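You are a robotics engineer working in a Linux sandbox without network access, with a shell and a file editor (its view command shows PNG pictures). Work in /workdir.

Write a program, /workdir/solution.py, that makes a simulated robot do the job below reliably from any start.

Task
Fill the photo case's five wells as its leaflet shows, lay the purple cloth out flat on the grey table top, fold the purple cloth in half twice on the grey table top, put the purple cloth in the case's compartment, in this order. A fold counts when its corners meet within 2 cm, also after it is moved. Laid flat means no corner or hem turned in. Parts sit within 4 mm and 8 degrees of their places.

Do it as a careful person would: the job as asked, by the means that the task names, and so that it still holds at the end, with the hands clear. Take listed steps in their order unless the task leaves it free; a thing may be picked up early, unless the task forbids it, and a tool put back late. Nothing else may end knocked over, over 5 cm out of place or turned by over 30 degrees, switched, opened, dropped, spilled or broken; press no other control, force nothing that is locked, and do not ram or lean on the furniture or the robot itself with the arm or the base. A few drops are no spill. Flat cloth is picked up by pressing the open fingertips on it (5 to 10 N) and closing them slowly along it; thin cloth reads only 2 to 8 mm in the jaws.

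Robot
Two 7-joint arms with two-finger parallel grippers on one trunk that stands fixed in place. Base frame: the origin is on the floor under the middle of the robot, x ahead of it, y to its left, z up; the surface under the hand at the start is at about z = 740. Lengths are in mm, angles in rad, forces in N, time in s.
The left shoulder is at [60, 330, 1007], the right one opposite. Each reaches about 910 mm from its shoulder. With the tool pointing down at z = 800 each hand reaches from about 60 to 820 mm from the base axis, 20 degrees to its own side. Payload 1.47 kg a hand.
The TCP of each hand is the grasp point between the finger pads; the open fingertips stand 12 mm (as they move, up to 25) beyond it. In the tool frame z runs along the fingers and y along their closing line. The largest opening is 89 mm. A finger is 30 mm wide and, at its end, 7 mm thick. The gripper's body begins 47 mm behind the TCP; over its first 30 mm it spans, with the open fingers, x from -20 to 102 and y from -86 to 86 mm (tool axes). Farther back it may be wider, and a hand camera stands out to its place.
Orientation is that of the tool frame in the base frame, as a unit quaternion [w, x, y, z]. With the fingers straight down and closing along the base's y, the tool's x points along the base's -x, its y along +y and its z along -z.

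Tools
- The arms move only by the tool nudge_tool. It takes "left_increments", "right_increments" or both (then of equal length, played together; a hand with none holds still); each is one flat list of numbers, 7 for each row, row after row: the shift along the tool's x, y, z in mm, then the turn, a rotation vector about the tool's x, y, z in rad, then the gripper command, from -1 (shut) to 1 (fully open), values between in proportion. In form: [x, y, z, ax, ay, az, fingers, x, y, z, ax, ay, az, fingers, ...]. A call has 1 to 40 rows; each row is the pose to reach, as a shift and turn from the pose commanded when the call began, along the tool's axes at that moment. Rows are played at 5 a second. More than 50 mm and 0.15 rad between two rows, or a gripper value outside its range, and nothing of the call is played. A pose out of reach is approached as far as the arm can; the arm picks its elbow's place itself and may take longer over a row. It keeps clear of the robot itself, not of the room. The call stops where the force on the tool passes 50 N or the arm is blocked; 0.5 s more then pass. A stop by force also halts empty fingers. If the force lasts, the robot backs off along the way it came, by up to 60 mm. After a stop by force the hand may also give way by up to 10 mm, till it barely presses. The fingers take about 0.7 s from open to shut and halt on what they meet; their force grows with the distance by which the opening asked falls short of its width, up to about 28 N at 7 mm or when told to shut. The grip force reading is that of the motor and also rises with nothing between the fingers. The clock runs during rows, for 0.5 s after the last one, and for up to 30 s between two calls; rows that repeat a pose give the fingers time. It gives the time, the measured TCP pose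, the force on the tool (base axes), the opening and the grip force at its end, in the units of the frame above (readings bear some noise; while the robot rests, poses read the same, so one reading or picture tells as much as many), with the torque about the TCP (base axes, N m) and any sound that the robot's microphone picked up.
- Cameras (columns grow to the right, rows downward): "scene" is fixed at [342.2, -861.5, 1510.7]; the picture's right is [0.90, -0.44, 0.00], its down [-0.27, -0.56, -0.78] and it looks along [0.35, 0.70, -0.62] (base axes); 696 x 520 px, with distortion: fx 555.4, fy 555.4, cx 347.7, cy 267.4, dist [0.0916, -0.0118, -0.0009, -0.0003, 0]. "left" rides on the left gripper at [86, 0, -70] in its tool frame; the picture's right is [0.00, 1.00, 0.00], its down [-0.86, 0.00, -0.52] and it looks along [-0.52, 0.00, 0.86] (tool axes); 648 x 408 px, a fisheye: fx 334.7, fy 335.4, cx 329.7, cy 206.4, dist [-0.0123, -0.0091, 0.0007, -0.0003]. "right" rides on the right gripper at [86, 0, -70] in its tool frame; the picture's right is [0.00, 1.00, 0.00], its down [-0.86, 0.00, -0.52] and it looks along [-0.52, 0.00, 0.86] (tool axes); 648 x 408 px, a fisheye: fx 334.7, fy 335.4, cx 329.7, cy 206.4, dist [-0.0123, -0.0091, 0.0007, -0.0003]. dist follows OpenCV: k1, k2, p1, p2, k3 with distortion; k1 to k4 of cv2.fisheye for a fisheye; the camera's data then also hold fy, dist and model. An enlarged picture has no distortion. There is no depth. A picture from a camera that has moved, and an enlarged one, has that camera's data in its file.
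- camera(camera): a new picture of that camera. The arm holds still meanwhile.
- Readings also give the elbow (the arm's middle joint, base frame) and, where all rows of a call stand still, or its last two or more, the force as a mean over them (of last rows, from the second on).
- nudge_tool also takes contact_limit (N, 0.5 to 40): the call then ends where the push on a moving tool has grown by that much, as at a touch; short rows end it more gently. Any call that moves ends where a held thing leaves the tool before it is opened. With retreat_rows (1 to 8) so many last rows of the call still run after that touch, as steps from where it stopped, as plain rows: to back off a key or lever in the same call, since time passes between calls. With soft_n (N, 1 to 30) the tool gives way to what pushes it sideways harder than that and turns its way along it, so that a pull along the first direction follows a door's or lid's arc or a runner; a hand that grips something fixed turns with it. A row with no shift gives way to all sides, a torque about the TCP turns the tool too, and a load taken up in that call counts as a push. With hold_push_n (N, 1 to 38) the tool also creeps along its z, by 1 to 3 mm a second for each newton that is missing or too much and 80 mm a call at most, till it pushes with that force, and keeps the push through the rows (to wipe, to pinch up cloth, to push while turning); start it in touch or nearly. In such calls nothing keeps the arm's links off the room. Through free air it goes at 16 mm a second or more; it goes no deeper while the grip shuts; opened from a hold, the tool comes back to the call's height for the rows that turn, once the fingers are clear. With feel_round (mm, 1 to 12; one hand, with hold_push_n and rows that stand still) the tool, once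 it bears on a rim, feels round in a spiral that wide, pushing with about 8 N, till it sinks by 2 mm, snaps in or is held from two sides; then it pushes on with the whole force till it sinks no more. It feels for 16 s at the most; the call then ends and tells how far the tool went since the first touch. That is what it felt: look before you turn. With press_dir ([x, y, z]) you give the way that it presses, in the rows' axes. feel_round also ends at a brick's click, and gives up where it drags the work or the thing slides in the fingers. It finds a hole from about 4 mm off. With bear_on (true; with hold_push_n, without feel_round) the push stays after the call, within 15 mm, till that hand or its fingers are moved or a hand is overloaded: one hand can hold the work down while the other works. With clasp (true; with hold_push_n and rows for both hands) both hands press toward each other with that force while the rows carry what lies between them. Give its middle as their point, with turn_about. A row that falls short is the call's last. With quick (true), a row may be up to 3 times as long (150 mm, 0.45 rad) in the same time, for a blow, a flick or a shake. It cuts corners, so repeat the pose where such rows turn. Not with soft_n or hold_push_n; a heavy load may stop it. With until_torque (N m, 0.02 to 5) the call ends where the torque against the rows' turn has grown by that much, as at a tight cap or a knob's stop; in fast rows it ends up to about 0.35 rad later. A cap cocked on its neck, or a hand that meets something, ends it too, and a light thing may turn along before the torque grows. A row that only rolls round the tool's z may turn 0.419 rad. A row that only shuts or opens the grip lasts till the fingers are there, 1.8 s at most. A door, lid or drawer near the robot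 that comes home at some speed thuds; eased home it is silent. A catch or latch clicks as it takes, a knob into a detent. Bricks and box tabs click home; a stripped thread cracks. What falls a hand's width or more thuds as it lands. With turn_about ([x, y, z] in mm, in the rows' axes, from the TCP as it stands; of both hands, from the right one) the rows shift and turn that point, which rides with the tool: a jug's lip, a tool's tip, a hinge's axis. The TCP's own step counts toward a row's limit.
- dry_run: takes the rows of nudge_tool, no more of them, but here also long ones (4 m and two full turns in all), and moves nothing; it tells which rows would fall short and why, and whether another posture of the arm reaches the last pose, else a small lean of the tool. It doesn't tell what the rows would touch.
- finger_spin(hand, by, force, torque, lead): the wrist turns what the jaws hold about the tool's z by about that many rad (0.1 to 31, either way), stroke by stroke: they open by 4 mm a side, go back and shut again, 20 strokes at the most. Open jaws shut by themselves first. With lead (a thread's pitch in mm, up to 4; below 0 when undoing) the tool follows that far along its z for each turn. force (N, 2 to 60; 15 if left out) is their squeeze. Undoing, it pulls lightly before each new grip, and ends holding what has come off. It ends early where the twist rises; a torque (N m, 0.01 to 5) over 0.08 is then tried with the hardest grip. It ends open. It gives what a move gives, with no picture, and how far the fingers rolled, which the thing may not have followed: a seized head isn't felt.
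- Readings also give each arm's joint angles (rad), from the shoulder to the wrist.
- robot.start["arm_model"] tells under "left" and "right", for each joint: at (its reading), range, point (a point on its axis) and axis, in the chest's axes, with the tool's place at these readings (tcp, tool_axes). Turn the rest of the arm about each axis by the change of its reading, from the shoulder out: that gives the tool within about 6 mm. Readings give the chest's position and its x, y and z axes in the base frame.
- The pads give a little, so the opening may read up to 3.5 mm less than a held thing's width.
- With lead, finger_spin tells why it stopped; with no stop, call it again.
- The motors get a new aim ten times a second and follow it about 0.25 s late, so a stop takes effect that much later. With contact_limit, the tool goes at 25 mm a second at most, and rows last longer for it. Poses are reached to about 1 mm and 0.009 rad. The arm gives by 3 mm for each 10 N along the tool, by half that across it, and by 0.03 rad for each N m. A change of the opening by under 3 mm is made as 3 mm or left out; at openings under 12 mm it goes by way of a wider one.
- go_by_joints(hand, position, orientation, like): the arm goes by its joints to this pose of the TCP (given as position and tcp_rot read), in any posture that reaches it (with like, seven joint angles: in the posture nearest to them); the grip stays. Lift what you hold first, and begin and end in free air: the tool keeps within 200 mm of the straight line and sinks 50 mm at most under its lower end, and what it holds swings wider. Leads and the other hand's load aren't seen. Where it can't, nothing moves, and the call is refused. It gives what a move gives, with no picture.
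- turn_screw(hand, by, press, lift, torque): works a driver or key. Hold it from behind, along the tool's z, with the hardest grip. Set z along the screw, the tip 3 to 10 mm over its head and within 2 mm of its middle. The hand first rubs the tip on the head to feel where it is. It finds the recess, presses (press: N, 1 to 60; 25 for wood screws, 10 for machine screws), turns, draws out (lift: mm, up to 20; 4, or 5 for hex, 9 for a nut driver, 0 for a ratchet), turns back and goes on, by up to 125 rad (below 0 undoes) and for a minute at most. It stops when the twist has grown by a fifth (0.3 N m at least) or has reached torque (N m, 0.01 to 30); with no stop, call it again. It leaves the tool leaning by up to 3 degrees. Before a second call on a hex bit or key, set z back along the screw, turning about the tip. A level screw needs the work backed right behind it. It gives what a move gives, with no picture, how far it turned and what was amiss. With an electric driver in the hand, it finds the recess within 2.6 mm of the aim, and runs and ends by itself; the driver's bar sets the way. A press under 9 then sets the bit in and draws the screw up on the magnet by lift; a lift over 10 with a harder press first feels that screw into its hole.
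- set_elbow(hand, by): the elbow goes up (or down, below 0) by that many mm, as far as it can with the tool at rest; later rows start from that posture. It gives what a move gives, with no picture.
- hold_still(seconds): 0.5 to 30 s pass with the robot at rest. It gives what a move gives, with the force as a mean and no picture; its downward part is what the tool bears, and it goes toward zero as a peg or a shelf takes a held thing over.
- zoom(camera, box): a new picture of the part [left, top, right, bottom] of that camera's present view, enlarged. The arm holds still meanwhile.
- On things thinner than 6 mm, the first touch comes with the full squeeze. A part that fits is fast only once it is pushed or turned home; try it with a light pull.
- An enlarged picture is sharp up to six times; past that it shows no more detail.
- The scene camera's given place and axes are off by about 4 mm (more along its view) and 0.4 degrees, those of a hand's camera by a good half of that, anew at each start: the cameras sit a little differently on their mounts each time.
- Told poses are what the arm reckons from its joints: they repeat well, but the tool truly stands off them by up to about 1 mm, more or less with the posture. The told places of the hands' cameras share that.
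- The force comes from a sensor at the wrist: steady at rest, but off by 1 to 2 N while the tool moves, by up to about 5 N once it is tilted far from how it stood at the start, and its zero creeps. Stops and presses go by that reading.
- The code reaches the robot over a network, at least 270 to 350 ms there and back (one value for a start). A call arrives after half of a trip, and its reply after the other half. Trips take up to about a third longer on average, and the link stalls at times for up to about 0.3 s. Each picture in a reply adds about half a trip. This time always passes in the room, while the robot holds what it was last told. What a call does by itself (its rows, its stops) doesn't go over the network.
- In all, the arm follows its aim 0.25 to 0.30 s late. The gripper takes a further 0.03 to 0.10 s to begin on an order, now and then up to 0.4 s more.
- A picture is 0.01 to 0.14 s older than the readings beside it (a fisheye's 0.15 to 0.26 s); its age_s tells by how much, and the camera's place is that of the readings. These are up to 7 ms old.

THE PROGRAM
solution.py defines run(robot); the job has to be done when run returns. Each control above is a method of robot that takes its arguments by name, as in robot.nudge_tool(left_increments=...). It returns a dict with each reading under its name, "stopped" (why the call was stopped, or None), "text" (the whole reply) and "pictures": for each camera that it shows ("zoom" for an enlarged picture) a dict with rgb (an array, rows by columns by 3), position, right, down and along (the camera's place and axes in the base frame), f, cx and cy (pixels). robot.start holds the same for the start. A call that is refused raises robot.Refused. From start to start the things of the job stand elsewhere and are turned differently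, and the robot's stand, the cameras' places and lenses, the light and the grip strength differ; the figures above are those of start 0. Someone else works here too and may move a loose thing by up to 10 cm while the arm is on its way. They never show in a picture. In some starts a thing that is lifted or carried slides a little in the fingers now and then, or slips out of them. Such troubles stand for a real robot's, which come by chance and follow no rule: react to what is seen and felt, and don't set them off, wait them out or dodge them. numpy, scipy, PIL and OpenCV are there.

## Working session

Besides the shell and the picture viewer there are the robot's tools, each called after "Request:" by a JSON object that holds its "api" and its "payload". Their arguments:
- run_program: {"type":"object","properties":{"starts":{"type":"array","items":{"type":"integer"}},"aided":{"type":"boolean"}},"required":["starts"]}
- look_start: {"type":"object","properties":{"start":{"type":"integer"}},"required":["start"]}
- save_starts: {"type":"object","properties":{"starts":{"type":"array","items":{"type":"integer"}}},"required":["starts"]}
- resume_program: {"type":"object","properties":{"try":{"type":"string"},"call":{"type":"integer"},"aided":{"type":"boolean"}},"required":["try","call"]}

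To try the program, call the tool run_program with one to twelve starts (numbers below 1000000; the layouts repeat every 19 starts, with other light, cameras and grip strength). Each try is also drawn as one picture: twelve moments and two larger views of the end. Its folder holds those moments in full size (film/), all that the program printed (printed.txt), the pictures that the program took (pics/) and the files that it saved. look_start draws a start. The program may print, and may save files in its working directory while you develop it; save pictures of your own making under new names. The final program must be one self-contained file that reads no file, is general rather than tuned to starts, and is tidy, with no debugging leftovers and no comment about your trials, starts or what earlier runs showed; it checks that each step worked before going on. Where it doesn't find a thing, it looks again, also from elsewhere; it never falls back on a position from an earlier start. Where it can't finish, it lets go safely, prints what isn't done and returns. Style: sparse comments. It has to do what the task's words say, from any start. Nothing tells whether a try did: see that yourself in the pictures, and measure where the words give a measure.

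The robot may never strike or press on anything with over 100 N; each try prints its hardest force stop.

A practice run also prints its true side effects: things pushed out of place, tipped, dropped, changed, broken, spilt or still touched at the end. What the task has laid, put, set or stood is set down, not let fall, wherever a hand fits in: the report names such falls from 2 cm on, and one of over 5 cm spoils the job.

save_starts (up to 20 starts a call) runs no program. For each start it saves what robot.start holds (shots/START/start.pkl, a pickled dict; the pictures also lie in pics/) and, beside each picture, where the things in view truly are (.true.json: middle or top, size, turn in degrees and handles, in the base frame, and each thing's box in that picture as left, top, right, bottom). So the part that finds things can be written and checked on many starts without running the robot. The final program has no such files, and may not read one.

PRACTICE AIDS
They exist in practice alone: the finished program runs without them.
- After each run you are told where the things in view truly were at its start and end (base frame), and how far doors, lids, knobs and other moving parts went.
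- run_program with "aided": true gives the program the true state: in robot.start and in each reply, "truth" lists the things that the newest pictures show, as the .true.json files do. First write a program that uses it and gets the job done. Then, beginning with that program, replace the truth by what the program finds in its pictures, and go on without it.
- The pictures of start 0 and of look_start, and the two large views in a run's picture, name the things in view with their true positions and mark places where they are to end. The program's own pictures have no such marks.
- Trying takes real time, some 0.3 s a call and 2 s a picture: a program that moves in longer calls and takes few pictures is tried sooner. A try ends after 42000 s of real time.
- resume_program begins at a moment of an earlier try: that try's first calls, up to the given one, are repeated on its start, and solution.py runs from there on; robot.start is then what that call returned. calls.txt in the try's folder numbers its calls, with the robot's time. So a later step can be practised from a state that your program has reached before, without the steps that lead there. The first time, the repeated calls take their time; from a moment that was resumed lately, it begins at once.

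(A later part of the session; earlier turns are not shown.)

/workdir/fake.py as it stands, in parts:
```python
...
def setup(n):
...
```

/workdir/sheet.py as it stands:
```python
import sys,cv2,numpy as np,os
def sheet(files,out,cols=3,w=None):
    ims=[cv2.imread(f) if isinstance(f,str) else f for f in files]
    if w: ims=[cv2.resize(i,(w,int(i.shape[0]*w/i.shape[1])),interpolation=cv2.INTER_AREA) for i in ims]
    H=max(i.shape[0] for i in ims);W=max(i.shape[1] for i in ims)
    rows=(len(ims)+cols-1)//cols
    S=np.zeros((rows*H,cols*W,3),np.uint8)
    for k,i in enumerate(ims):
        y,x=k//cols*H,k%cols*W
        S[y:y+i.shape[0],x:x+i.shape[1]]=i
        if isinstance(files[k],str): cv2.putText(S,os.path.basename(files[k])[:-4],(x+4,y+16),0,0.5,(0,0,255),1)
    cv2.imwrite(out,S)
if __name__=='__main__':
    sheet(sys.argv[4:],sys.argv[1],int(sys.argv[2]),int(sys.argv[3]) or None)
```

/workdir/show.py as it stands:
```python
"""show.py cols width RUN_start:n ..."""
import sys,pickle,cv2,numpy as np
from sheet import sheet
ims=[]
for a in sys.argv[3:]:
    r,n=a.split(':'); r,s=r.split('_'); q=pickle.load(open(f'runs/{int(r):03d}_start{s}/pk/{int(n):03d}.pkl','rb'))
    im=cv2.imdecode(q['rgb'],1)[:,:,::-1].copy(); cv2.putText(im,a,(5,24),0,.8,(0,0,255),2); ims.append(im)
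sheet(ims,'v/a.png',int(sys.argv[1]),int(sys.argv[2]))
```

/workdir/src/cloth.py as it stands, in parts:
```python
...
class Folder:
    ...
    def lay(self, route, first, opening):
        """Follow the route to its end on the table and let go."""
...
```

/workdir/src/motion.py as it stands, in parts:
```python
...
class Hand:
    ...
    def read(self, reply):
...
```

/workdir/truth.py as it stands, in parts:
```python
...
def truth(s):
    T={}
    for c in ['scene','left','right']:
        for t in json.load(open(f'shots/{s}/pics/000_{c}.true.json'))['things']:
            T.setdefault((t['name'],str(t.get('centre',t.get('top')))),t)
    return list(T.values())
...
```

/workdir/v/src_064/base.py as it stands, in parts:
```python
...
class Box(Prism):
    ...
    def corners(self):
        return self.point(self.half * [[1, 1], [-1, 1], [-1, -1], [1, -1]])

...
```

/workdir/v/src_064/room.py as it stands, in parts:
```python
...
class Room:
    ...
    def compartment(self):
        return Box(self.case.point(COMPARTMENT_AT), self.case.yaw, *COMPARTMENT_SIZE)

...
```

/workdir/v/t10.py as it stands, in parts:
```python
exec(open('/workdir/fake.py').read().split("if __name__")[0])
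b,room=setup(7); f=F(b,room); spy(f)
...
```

```bash
cd /workdir && cat fake.py; cat src/room.py | sed -n 1,144p; grep -h "REP fast" runs/065*/log.txt | cut -c1-120
```

```text
"""offline planner test with a fake robot and synthetic cloth"""
exec(open("/workdir/lay.py").read().split("if _"+"_name")[0])
import time
class Poly:
    """a view that shows a purple polygon"""
    def __init__(s,pts): s.p=np.array(pts,float)
    def tone(s,P):
        inside=Prism(s.p,0).gap(P)<0
        return np.where(inside[...,None],[0.3,-0.5,-0.5],[0,0,0])
def setup(n):
    T=truth(n)
    class Api: start=pickle.load(open(f'/workdir/shots/{n}/start.pkl','rb'))
    b=Robot(Api); room=Room(b)
    room.table=Box(T['grey table top']['top'],0,797,920); c=T['orange photo case']
    room.case=Box(c['centre'],bearing(np.subtract(T["case's compartment"]['top'],c['centre'])),336,216,766)
    if n==3: room.case=Box([479,-105],83.7,336,216,766)
    for k,t in T.items():
        if 'leaflet' in k: room.leaflet=Box(t['centre'],t['yaw'],*t['size'][:2],1010)
    for k,y in zip(KINDS,(-70,-35,0,35,70)): room.parts[k]=Part(k,at(room.case.point([-90,y]),752+k.height/2),UP)
    return b,room
class F(Folder):
    def pinch(s,grasp,route,shape=None,closing=0): s.got=(grasp,route); return False
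    scoop=nip=touch=pinch_doubled=pinch
def spy(f):
    old=f.planner.best_way
    def bw(*a,**k): f.way=old(*a,**k); return f.way
    f.planner.best_way=bw
def sil(box): return Silhouette(Poly(box.corners()),box.centre,742)
def heap(n):
    s=[s for s in pickle.load(open('v/set.pkl','rb')) if s['k']==0 and int(s['d'].split('start')[1])%19==n][-1]
    v=load(f"{s['d']}/pk/{s['n']:03d}.pkl"); first=[load(g) for g in sorted(glob.glob(s['d']+'/pk/*.pkl'))[:2]]; v.cast=colour_cast([g for g in first if g.side==v.side][0])
    print('  true',s['C'][[1,0],:2].round().tolist()); return Silhouette(v,s['c'],742)
if __name__=='__main__':
  for n in map(int,sys.argv[1:]):
    b,room=setup(n); f=F(b,room); spy(f); print('== layout',n,'comp',room.compartment().centre.round(),round(room.case.yaw),'brink',round(room.table.centre[0]-398),'left',round(room.table.centre[1]+460)); t=time.time()
    box=Box(truth(n)['purple cloth']['centre'],20,190,170)
    for i in range(int(os.environ.get('R',3))):
        f.hems=(lambda sh,ins,a=f.way[2]+180*(i==1): [(d+5*(abs(wrap(bearing(sp[1][0]-sp[0][0])-90-a))>45),sp) for d,sp in Folder.hems(f,sh,ins)]) if i else f.hems
        if not f.spread(sil(box) if i else heap(n),0,False,18): print('NO SPREAD'); break
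        box=Box(f.way[1]-150*heading(f.way[2]),f.way[2],340,340)
    for sg in (1,-1):
        if not f.square_up(Silhouette(Poly(box.corners()+sg*8*np.outer([1,1,-1,-1],box.axes[0])),box.centre,742)): print('NO SQUARE')
    if not f.fold(sil(box)): print('NO FOLD1'); continue
    box=Box(f.way[1]-70*heading(f.way[2]),f.way[2],168,340)
    f.ahead=f.way[2]
    if not f.smooth_strip(sil(Box(box.centre,box.yaw,168,230))): print('NO SMOOTH')
    if not f.fold_again(sil(box)): print('NO FOLD2'); continue
    box=Box(f.way[1]-70*heading(f.way[2]),f.way[2],165,168); f.ahead=f.way[2]
    b.rearrange=lambda g:0; room.look_for_case=lambda:0
    for _ in range(2):
        if not f.stow(sil(box)): print('NO STOW')
    print('  %.1fs'%(time.time()-t))


# ---------------------------------------------------------------- what stands where

WELL_PLAY = 1.0


class Room:
    def __init__(self, robot):
        self.robot = robot
        self.table = self.case = self.board = self.leaflet = self.heap = None
        self.cloth = self.overview = None
        self.wells, self.parts = {}, {}
        self.sightings, self.false_leads = [], []

    def survey(self):
        robot, left, right = self.robot, self.robot.left, self.robot.right
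        for x, y in ((480, -230), (420, -160), (550, -300)):
            robot.follow({left: [(*left.vantage(at([x, y + 490], TABLE_Z), 590, 90, -18), MAX_OPENING)],
                          right: [(*right.vantage(at([x, y], TABLE_Z), 590, 270, -26, 26), MAX_OPENING)]})
            views = [robot.look(left), robot.look(right)]
            for hand, view in zip((left, right), views):
                hand.cast = view.cast = colour_cast(view)
            self.table = find_table(*views)
            if self.take_in(views) and self.heap:
                return
        raise GiveUp("the case or the cloth was not found")

    def take_in(self, views):
        case, heap = find_case(views[-1], self.table), find_heap(views, self.table)
        if heap is not None:
            self.cloth, self.heap = heap.mean(0), Prism(heap, TABLE_Z + 55)
        if case is not None:
            self.case, self.board, self.overview = case, find_board(views[-1], self.table), views[-1]
            known = [thing for thing in (self.case, self.board, self.heap) if thing]
            self.leaflet = find_leaflet(views[-1], self.table, known) or self.leaflet
            say("  room", self.table.centre, case.centre, case.yaw, self.cloth)
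        return case is not None

    def look_for_case(self):
        robot, hand = self.robot, self.robot.right
        for yaw in (270, 180, 90):
            target = at(np.minimum(self.case.centre, [550, -180]), TABLE_Z)
            robot.travel(hand, *hand.vantage(target, 560, yaw, -24, 24))
            if self.take_in([robot.look(hand)]):
                return
        raise GiveUp("the case was not found")

    def check_case(self, view):
        """Look for the case anew unless the picture shows it where it was."""
        case = find_case(view, self.table)
        if case is None or np.abs(case.corners() - self.case.corners()).max() > 15:
            self.robot.rearrange({})
            self.look_for_case()

    def compartment(self):
        return Box(self.case.point(COMPARTMENT_AT), self.case.yaw, *COMPARTMENT_SIZE)

    def foam(self):
        return Box(self.case.point(FOAM_AT), self.case.yaw, *FOAM_SIZE)

    def well_view(self, yaw, distance=290, along=0):
        hand, target = self.robot.right, at(self.case.point(np.add(FOAM_AT, [0, along])), CASE_TOP)
        yaw += bearing(target - hand.shoulder)
        self.robot.travel(hand, *hand.vantage(target, distance, yaw, -12 if distance > 250 else 0, 20))
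        return self.robot.zoom(hand, target, 0.42 * distance)

    def measure_wells(self, first_yaw):
        """Find the wells, give each its part by width, and learn how the right camera sits."""
        kinds = sorted(KINDS, key=lambda kind: -kind.radius)
        views = [self.well_view(first_yaw)]
        wells = find_wells(views[0], self.foam())
        if wells is None or np.abs(wells[:, 2] - [kind.radius + WELL_PLAY for kind in kinds]).max() > 2:
            return False
        wells[:, 2] = [kind.radius + WELL_PLAY for kind in kinds]
        views += [self.well_view(*pose) for pose in ((-70, 180, -50), (-160,), (-250,), (-250, 180, 50))]
        mount, places, seen = calibrate(views, wells)
        say("  calibrated", mount, seen * 100)
        if seen > 0.8:
            self.robot.right.mount = mount
            self.overview.remount(mount)
            self.case = find_case(self.overview, self.table) or self.case
            self.wells = dict(zip(kinds, self.case.local(places)))
        return seen > 0.8

    def well(self, kind):
        return self.case.point(self.wells[kind])

    def ground(self, xy):
        if self.case.gap(xy) < 0:
            return CASE_FLOOR if self.compartment().gap(xy) < 0 else CASE_TOP
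        return BOARD_TOP if self.board and self.board.gap(xy) < 0 else TABLE_Z

    def look_for_parts(self, kinds, attempt):
        """Note roughly where those parts are; each attempt looks from another place."""
        robot, hand = self.robot, self.robot.right
        corner = self.table.centre - self.table.half
        shift, yaw = (((240, 220), 270), ((240, 260), 180), ((200, 180), 90), ((300, 420), 270))[attempt % 4]
        robot.travel(hand, *hand.vantage(at(corner + shift, TABLE_Z), 480, yaw, -15, 20), MAX_OPENING)
        robot.untangle(hand)
        view = robot.look(hand)
        self.parts = {kind: part for kind, part in self.parts.items() if kind not in kinds}

        def allowed(grid):
            free = (self.table.gap(grid) < (15 if attempt < 2 else 90)) & (grid[..., 0] < corner[0] + 450)
            free &= np.linalg.norm(grid - hand.shoulder[:2], axis=-1) < 730
            if self.leaflet:
                free &= self.leaflet.gap(grid) > 20
            return free & (self.case.gap(grid) > 0) if attempt == 0 else free

        self.sightings = [part for part in spot_parts(view, kinds, allowed, self.ground) if part.score > 0.12]
        self.parts.update({kind: leads[0] for kind in kinds if (leads := self.leads(kind))})
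        for kind in kinds: say("  spotted", kind.name, [(p.centre[:2].round().tolist(), round(p.score * 100)) for p in self.leads(kind)])  # dev

    def leads(self, kind):
        """The sightings of that kind, the most promising first."""
        def promise(part):
            def here(others):
                return [other for other in others if norm((other.centre - part.centre)[:2]) < 24]

            rival = any(other.score > part.score for other in here(self.sightings))
            refuted = sum(other.kind is kind for other in here(self.false_leads))
            return part.score - 0.15 * rival - 0.25 * refuted - 0.3 * (self.foam().gap(part.centre) < 10)

        return sorted((part for part in self.sightings if part.kind is kind), key=promise, reverse=True)

    def furniture(self):
        return [thing for thing in (self.case, self.board, self.leaflet) if thing]

    def obstacles(self):
        case = self.case
        walls = [Box(case.point(middle), case.yaw, *size, CASE_TOP) for middle, size in CASE_BLOCKS]
        neighbour = Box(self.table.centre - [0, TABLE_SIZE[1] + 10], 0, *TABLE_SIZE, TABLE_Z + 70)
        stand = [Box(hand.shoulder, 0, 150, 150, hand.shoulder[2] + 80) for hand in self.robot.hands]
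        return walls + self.furniture()[1:] + stand + [neighbour, Box([0, 0], 0, 380, 940, TABLE_Z + 20)]

    def clearance(self, hand, position, rot, opening, skip=None):
        """How far the gripper and the wrist stay from what stands on the table, and from its top but for the fingertips."""
        things = self.obstacles() + [part for kind, part in self.parts.items() if kind is not skip]
        local = gripper_points(round(opening))
        points = np.vstack([position + local @ rot.T, hand.shoulder + Posture(hand, position, rot).wrist])
        height = points[:, 2] - TABLE_Z + np.r_[np.where(local[:, 2] > -20, 12, 0), 0]
        gaps = np.min([height] + [thing.distance(points) for thing in things], axis=0)
        return float(min(gaps[:-1].min(), gaps[-1] - 75))
  REP fast fwd [9.0, -5.0, -6.0, 2.0] lat [5.0, -1.0, -2.0, -2.0] z [0.0, 0.0, 0.0, 1.0] max 17 [3.1, 2.9]
  REP fast fwd [31.0, -11.0, -15.0, -4.0] lat [-24.0, 9.0, 5.0, 9.0] z [-1.0, 0.0, 1.0, 2.0] max 54 [3.3, 2.6]
  REP fast fwd [12.0, -10.0, -9.0, 8.0] lat [-8.0, 3.0, 1.0, 4.0] z [0.0, 0.0, 3.0, 4.0] max 25 [2.4, 2.4]
```

```bash
cd /workdir
cat > v/draw19.py <<'E'
exec(open("/workdir/fake.py").read().split("if __name__")[0])
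ims=[]
for n in range(19):
    b,room=setup(n); im=np.full((340,400,3),255,np.uint8)
    def px(p): p=np.atleast_2d(p); return np.int32(np.c_[200-p[:,1]*0.38,330-(p[:,0]-100)*0.36])
    for box,c in ((room.table,(0,0,0)),(room.case,(0,120,255)),(room.compartment(),(0,0,255)),(room.leaflet,(255,0,0))):
        cv2.polylines(im,[px(box.corners())],True,c,1)
    T=truth(n); cv2.circle(im,tuple(px(T['purple cloth']['centre'])[0].tolist()),20,(200,0,200),1)
    cv2.circle(im,tuple(px([200,0])[0].tolist()),2,(0,0,0),-1);cv2.circle(im,tuple(px([500,0])[0].tolist()),2,(0,0,0),-1)
    cv2.putText(im,f"{n} brink {room.table.centre[0]-398:.0f}",(5,14),0,.5,(0,0,0),1); ims.append(im)
ims.append(ims[0]*0)
cv2.imwrite('v/a.png',np.vstack([np.hstack(ims[i:i+4]) for i in range(0,20,4)]))
E
python3 v/draw19.py
```

```text
Traceback (most recent call last):
  File "/workdir/v/draw19.py", line 7, in <module>
    cv2.polylines(im,[px(box.corners())],True,c,1)
                         ^^^^^^^^^^^
AttributeError: 'NoneType' object has no attribute 'corners'
```

View /workdir/v/a.png

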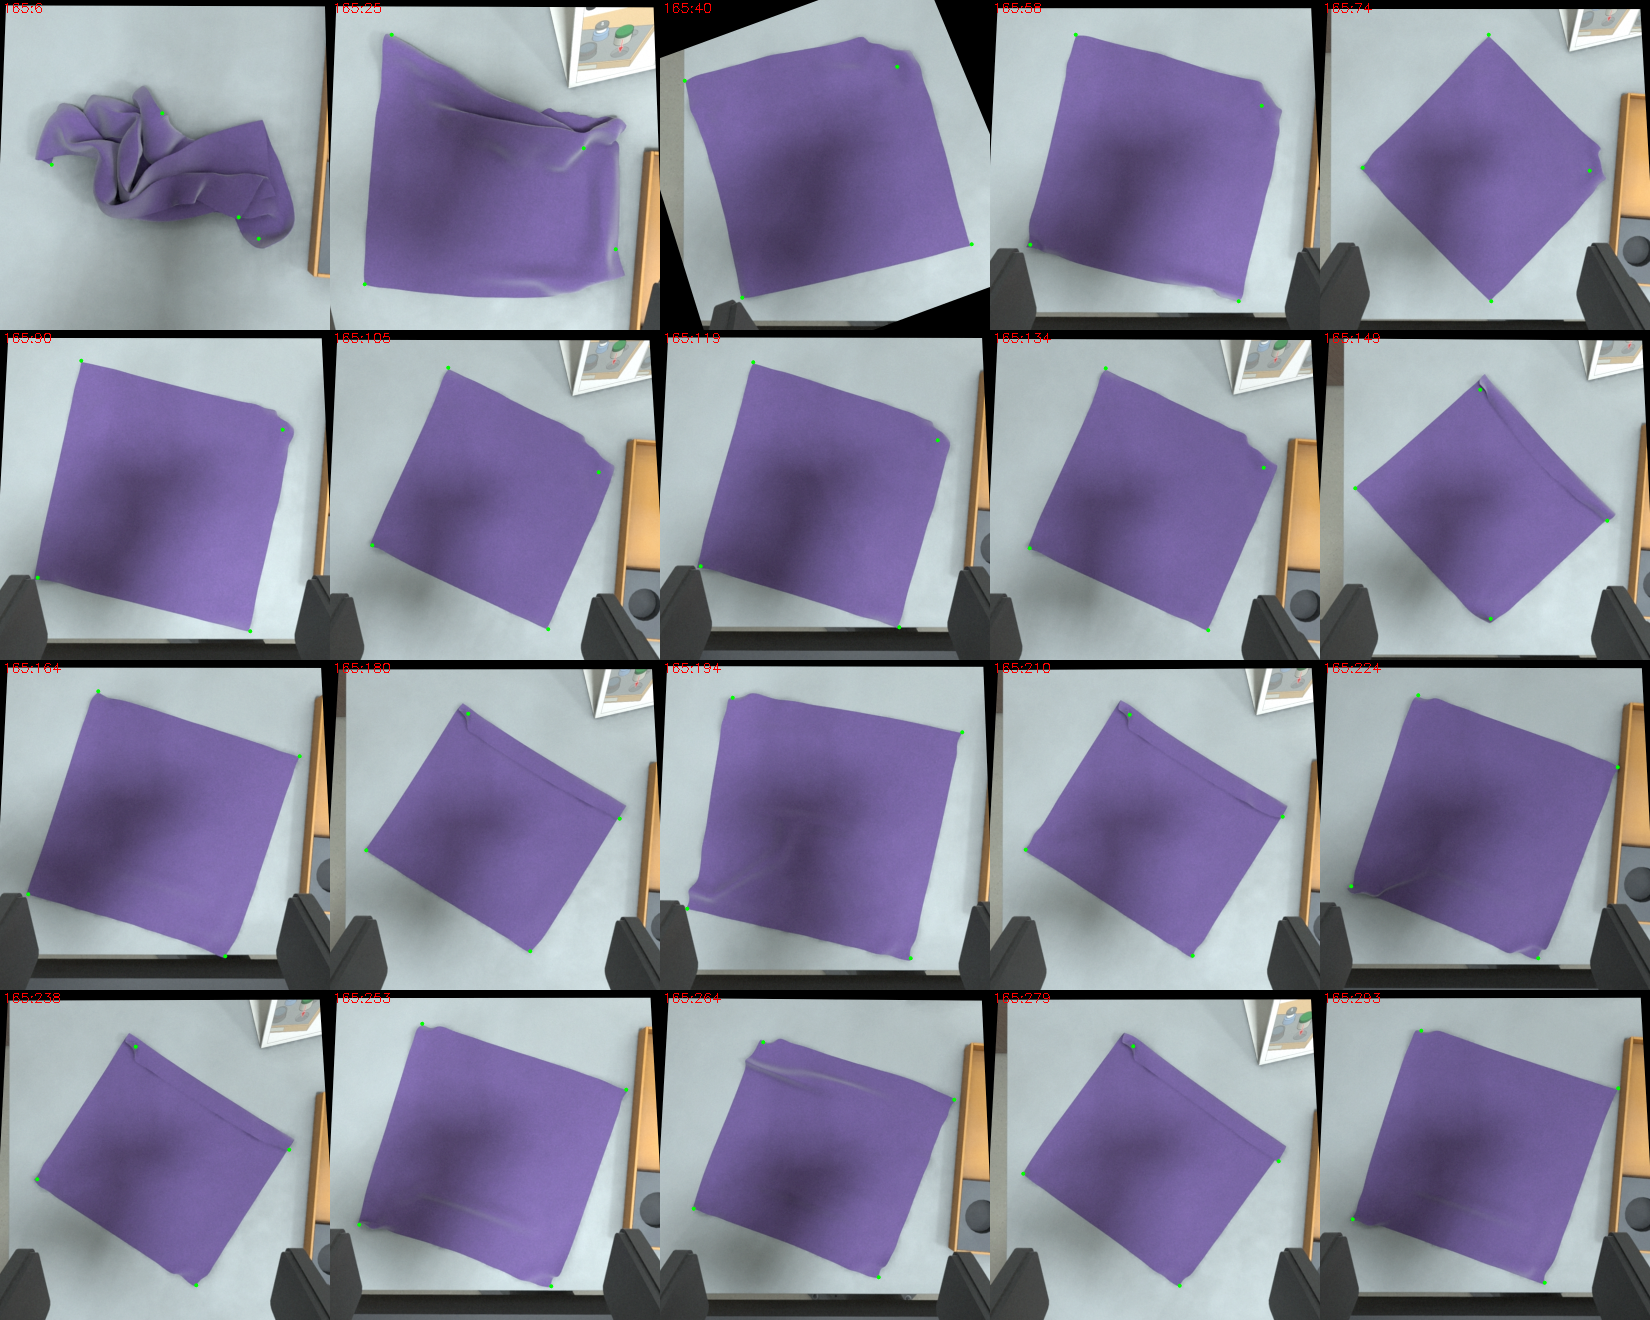

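```bash
cd /workdir && sed -i 's/        cv2.polylines(im/        if box: cv2.polylines(im/' v/draw19.py && python3 v/draw19.py && echo ok
```

```text
ok
```

View /workdir/v/a.png

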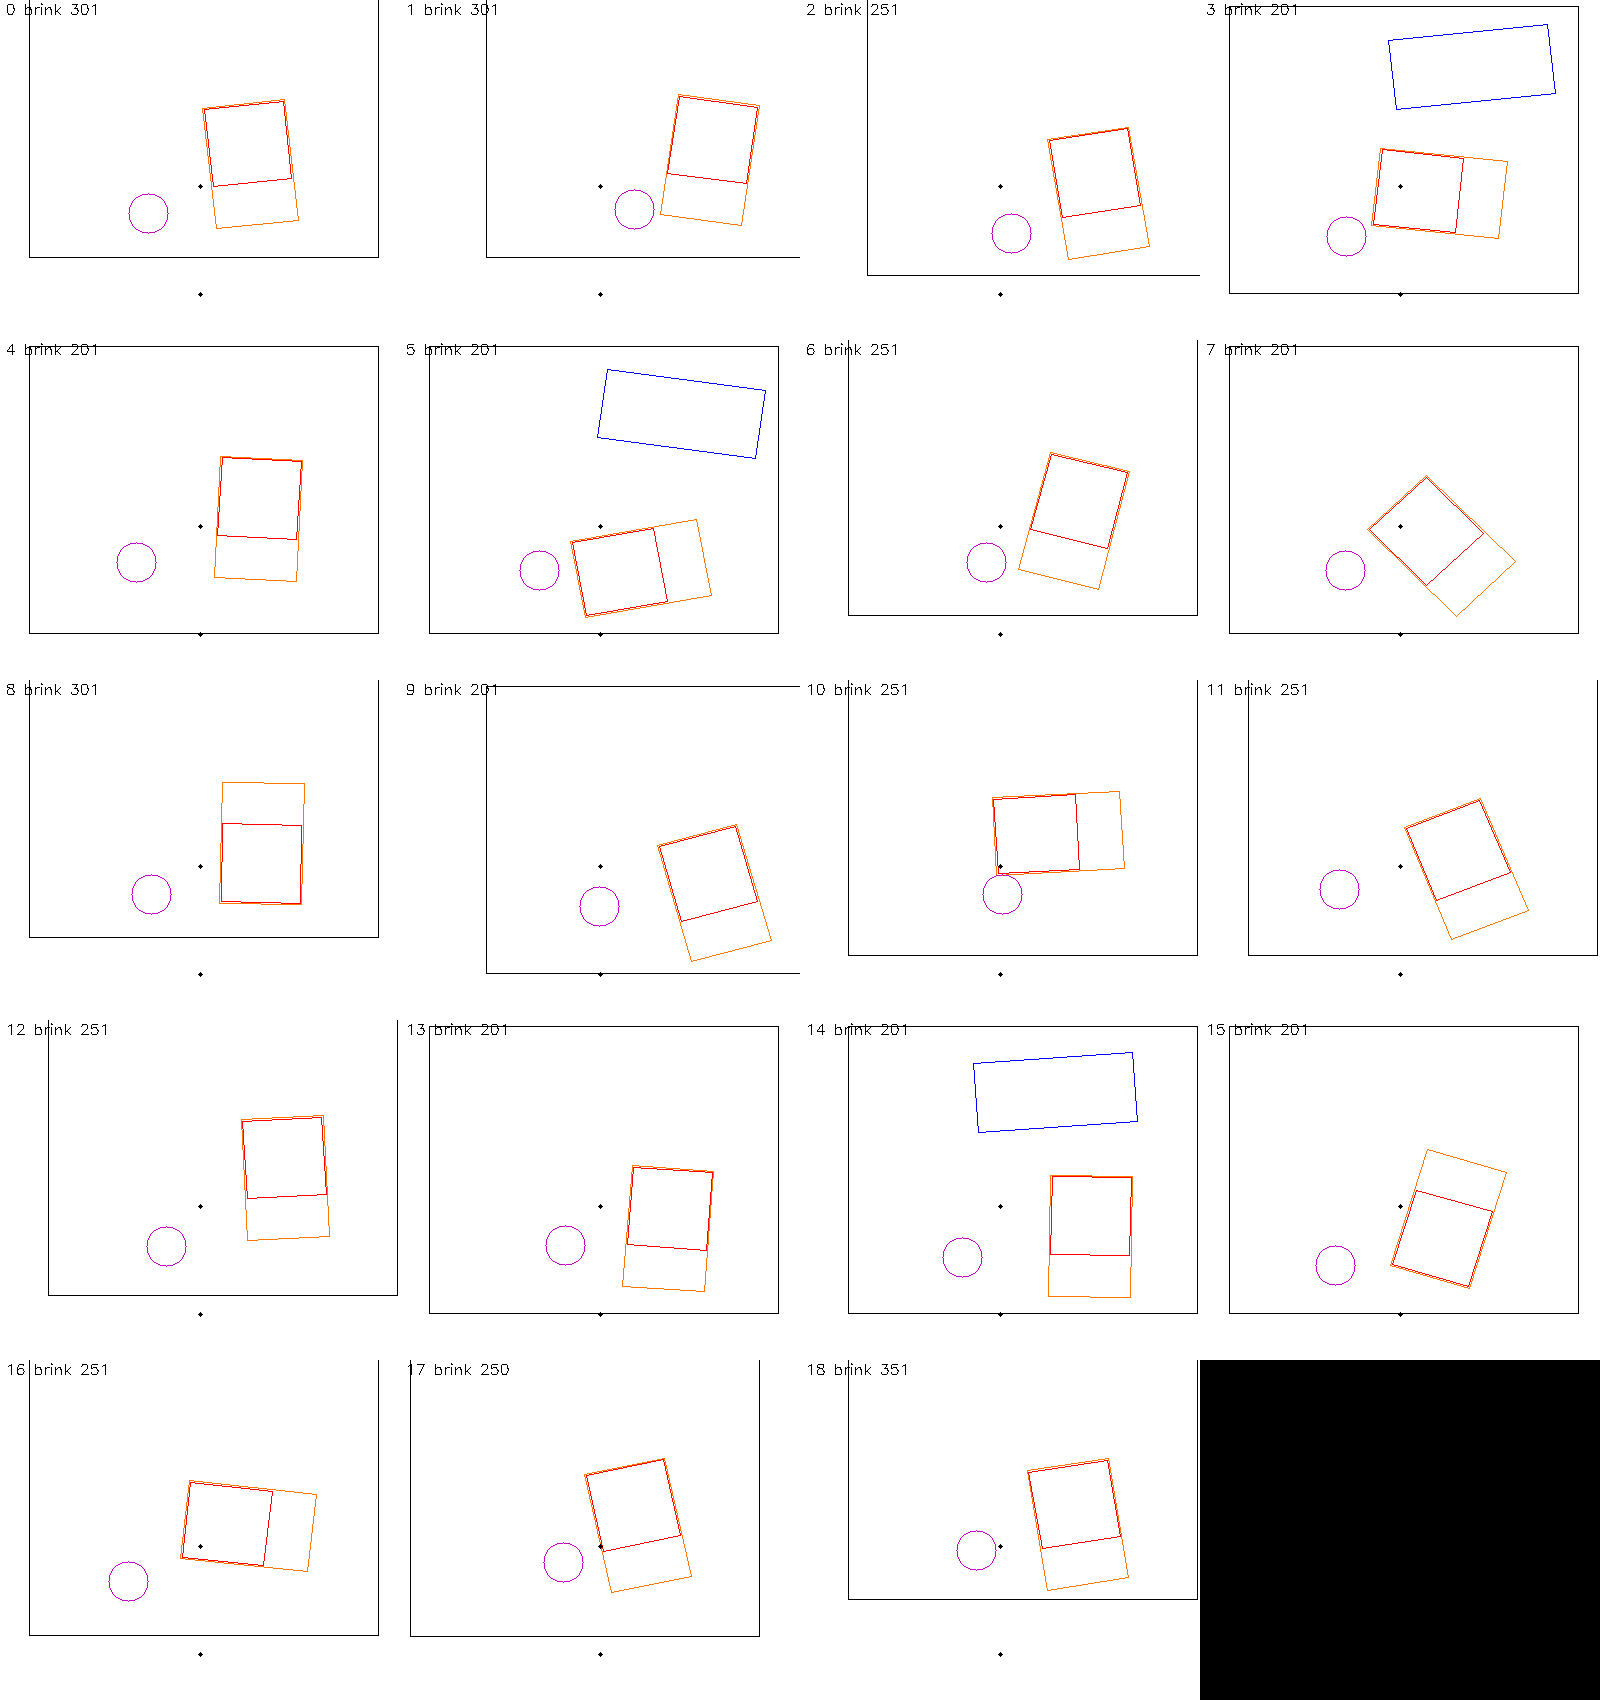

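```bash
cd /workdir && python3 show.py 3 600 65_163:100 65_163:122 65_163:158 65_170:117 65_170:136 65_173:259 65_175:107 65_164:104 65_166:175; for s in 163 170; do awk '/PHASE fold the cloth$/{p=1} /PHASE fold the cloth again/{p=0} p' runs/065_start$s/log.txt | grep -v "^\[" | sed 's/\.0\b//g; s/, /,/g' | cut -c1-170 | head -n 18; done
```

```text
PHASE fold the cloth
  way 1.8 [('r',[344,177],-179),('l',[645,183],-179)] -89 -> [440,35] 270 [[0,5,5,5,5,5,5],[0,0,0,0,0,0,0]]
  match 0 718
  pinched [2.4,2.4]
   true [[325,27,741],[329,329,741],[672,336,741],[671,34,741]] 0.87 757 d [302,343,302,346,465,452]
  lifted [2.4,2.4]
  w [2.4,2.4]
   true [[265,227,742],[284,223,741],[617,233,741],[611,228,741]] 0.48 793 d [19,333,8,346,352,327]
  F1Z ['B0','T0','T0','B0']
survey [440.2,105.6] 51.3 [([271,17],0),([612,18],0),([612,189],0),([268,187],0)] [170,342,172,347]
   true [[265,187,742],[284,184,741],[617,189,741],[612,187,741]] 0.5 754 d [19,333,5,347,352,328]
  oblong [170,171.7,342.2,346.6] 3 4 -4
PHASE fold the cloth
  way 2.6 [('r',[559,-17],89),('l',[563,281],89)] -1 -> [620,130] 15 [[0,0,0,0,0,0,0],[0,0,0,0,0,0,0]]
  match 0 764
  pinched [2.3,2.7]
   true [[709,-43,742],[410,-38,741],[414,305,743],[716,302,741]] 0.9 758 d [299,343,302,345,456,457]
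  lifted [2.3,2.3]
  w [2.3,2.3]
   true [[483,-86,743],[477,-69,742],[386,243,745],[390,247,743]] 0.47 793 d [18,325,6,346,343,328]
  F1Z ['B2','T0','T2','B0']
survey [553.3,111.8] 50.9 [([681,-30],0),([594,298],0),([432,256],0),([519,-73],0.2)] [342,172,340,171]
   true [[524,-77,743],[518,-60,742],[427,255,746],[428,256,744]] 0.51 757 d [18,328,2,347,346,329]
  oblong [171.3,171.9,340.1,341.9] 2 3 -8.7876
```

View /workdir/v/a.png

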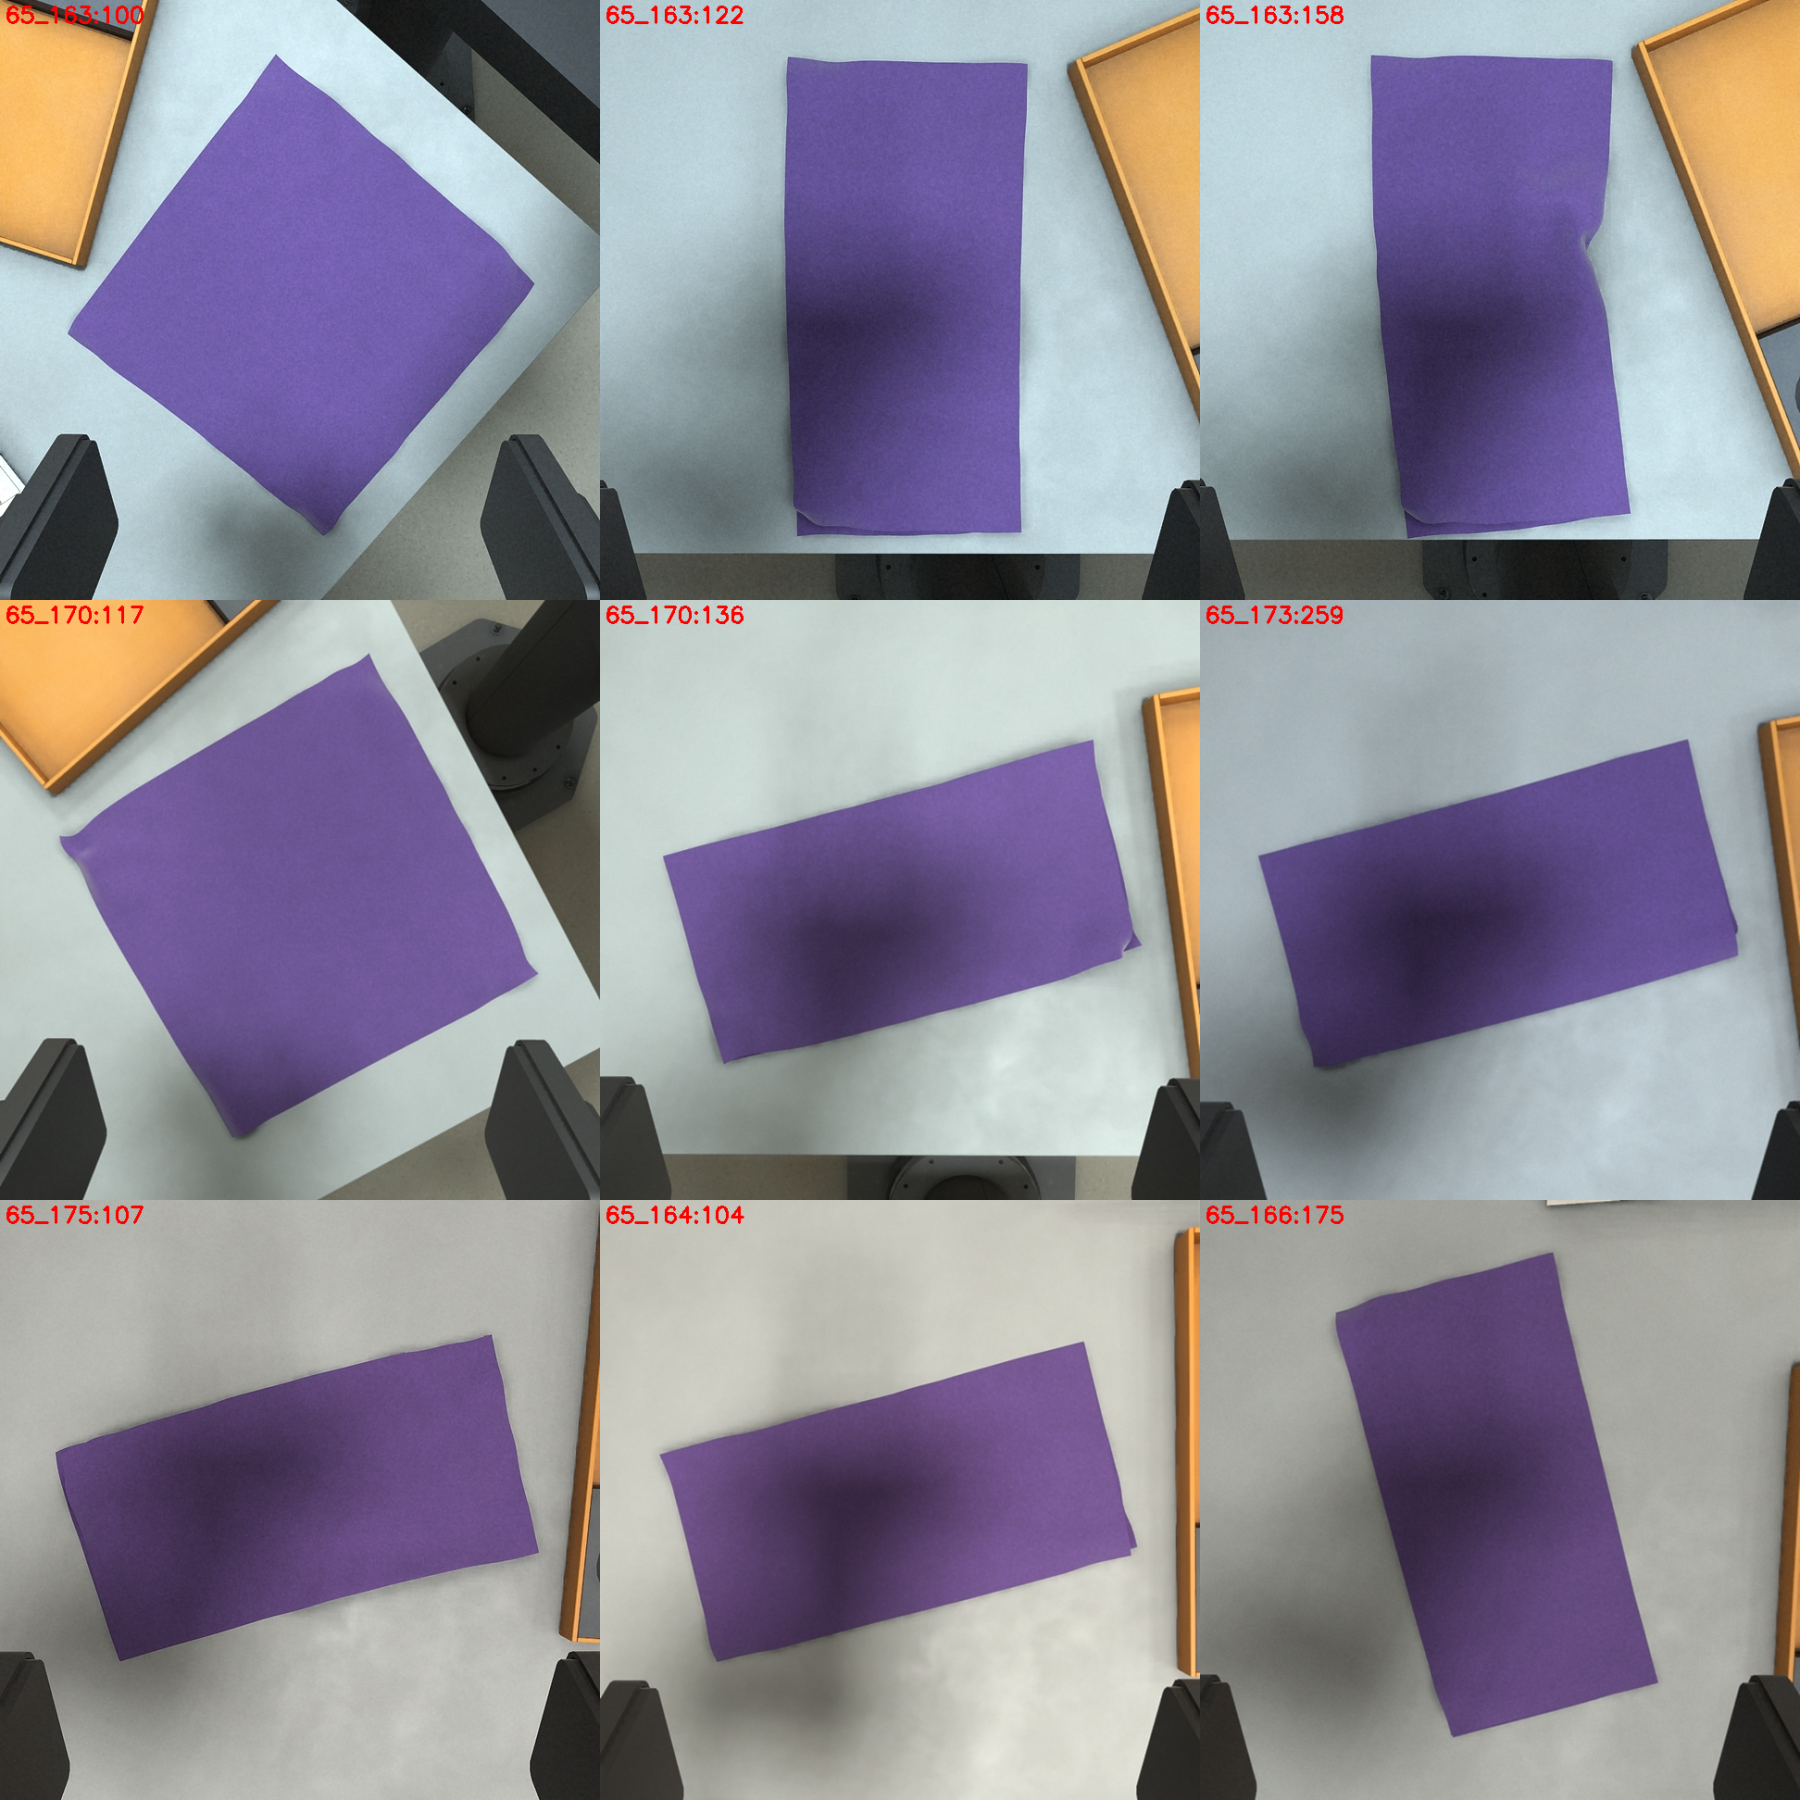

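```bash
cd /workdir && python3 - <<'E'
exec(open("/workdir/lay.py").read().split("if _"+"_name")[0])
for n in range(19):
    T=truth(n); t=T['grey table top']['top']
    print(n,round(t[1]+460),[(k,np.round(v.get('centre',v.get('top')))[:2].tolist()) for k,v in T.items() if (v.get('centre') or v.get('top') or [0,-999])[1]>t[1]+200])
E
grep -n "def find_table" -A22 src/roomsee.py; python3 - <<'E'
import cv2,numpy as np
ims=[cv2.resize(cv2.imread(f'/workdir/shots/{n}/pics/000_scene.png'),(464,346)) for n in (0,1,2,5,7,9,11,12,13,16,17,18)]
cv2.imwrite('/workdir/v/a.png',np.vstack([np.hstack(ims[i:i+4]) for i in (0,4,8)]))
E
```

```text
0 450 []
1 300 []
2 350 []
3 450 []
4 450 []
5 450 []
6 400 []
7 450 []
8 450 []
9 300 []
10 400 []
11 400 [('purple cloth', [435.0, 158.0])]
12 400 []
13 450 []
14 400 []
15 450 []
16 450 []
17 500 []
18 400 []
101:def find_table(left_view, right_view):
102-    grid = lattice(*FIELD, 2)
103-    left, right = (view.tone(at(grid, TABLE_Z)) for view in (left_view, right_view))
104-    xs, ys = grid[0, :, 0], grid[:, 0, 1]
105-    light = np.median(np.nan_to_num(np.where(ys[:, None] > 0, left[..., 2], right[..., 2]))[np.abs(ys) < 330], axis=0)
106-    rise = np.exp(ndimage.minimum_filter1d(light, 13, origin=-6)[3:]) - np.exp(light[:-3])
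107-    front = xs[np.argmax(rise * (xs[:-3] < 480))] + 3
108-    strip = (xs > front + 10) & (xs < front + 480)
109-    wood = np.median(likeness(right[:, strip], "wood"), axis=1)
110-    light = np.median(np.nan_to_num(left[:, strip, 2]), axis=1)
111-    seam = ndimage.uniform_filter1d(wood, 61, origin=30) * (wood - np.roll(wood, -4))
112-    brink = np.roll(np.abs(light - np.roll(light, -4)), -int(TABLE_SIZE[1] / 2))
113-    side = ys[np.argmax((seam + np.minimum(brink, 0.3)) * (ys < -300))] + 4
114-    return Box([front + TABLE_SIZE[0] / 2, side + TABLE_SIZE[1] / 2], 0, *TABLE_SIZE)
115-
116-
117-def match_box(view, table, z, size, panels):
118-    """The best place on the table for a box with panels (colour, middle, size, weight), and its score."""
119-    step, half = 5.0, 5.0 * np.ceil(np.hypot(*size) / 10 + 3)
120-    low, high = table.centre - table.half, table.centre + table.half - [200, 0]
121-    grid, stencil = lattice(low - half, high + half, step), lattice((-half, -half), (half + 1, half + 1), step)
122-    tone, on_table = view.tone(at(grid, z)), table.gap(grid) < 0
123-    tone[..., 2] -= np.nanpercentile(np.r_[tone[on_table, 2], 0], 60) - 0.1
```

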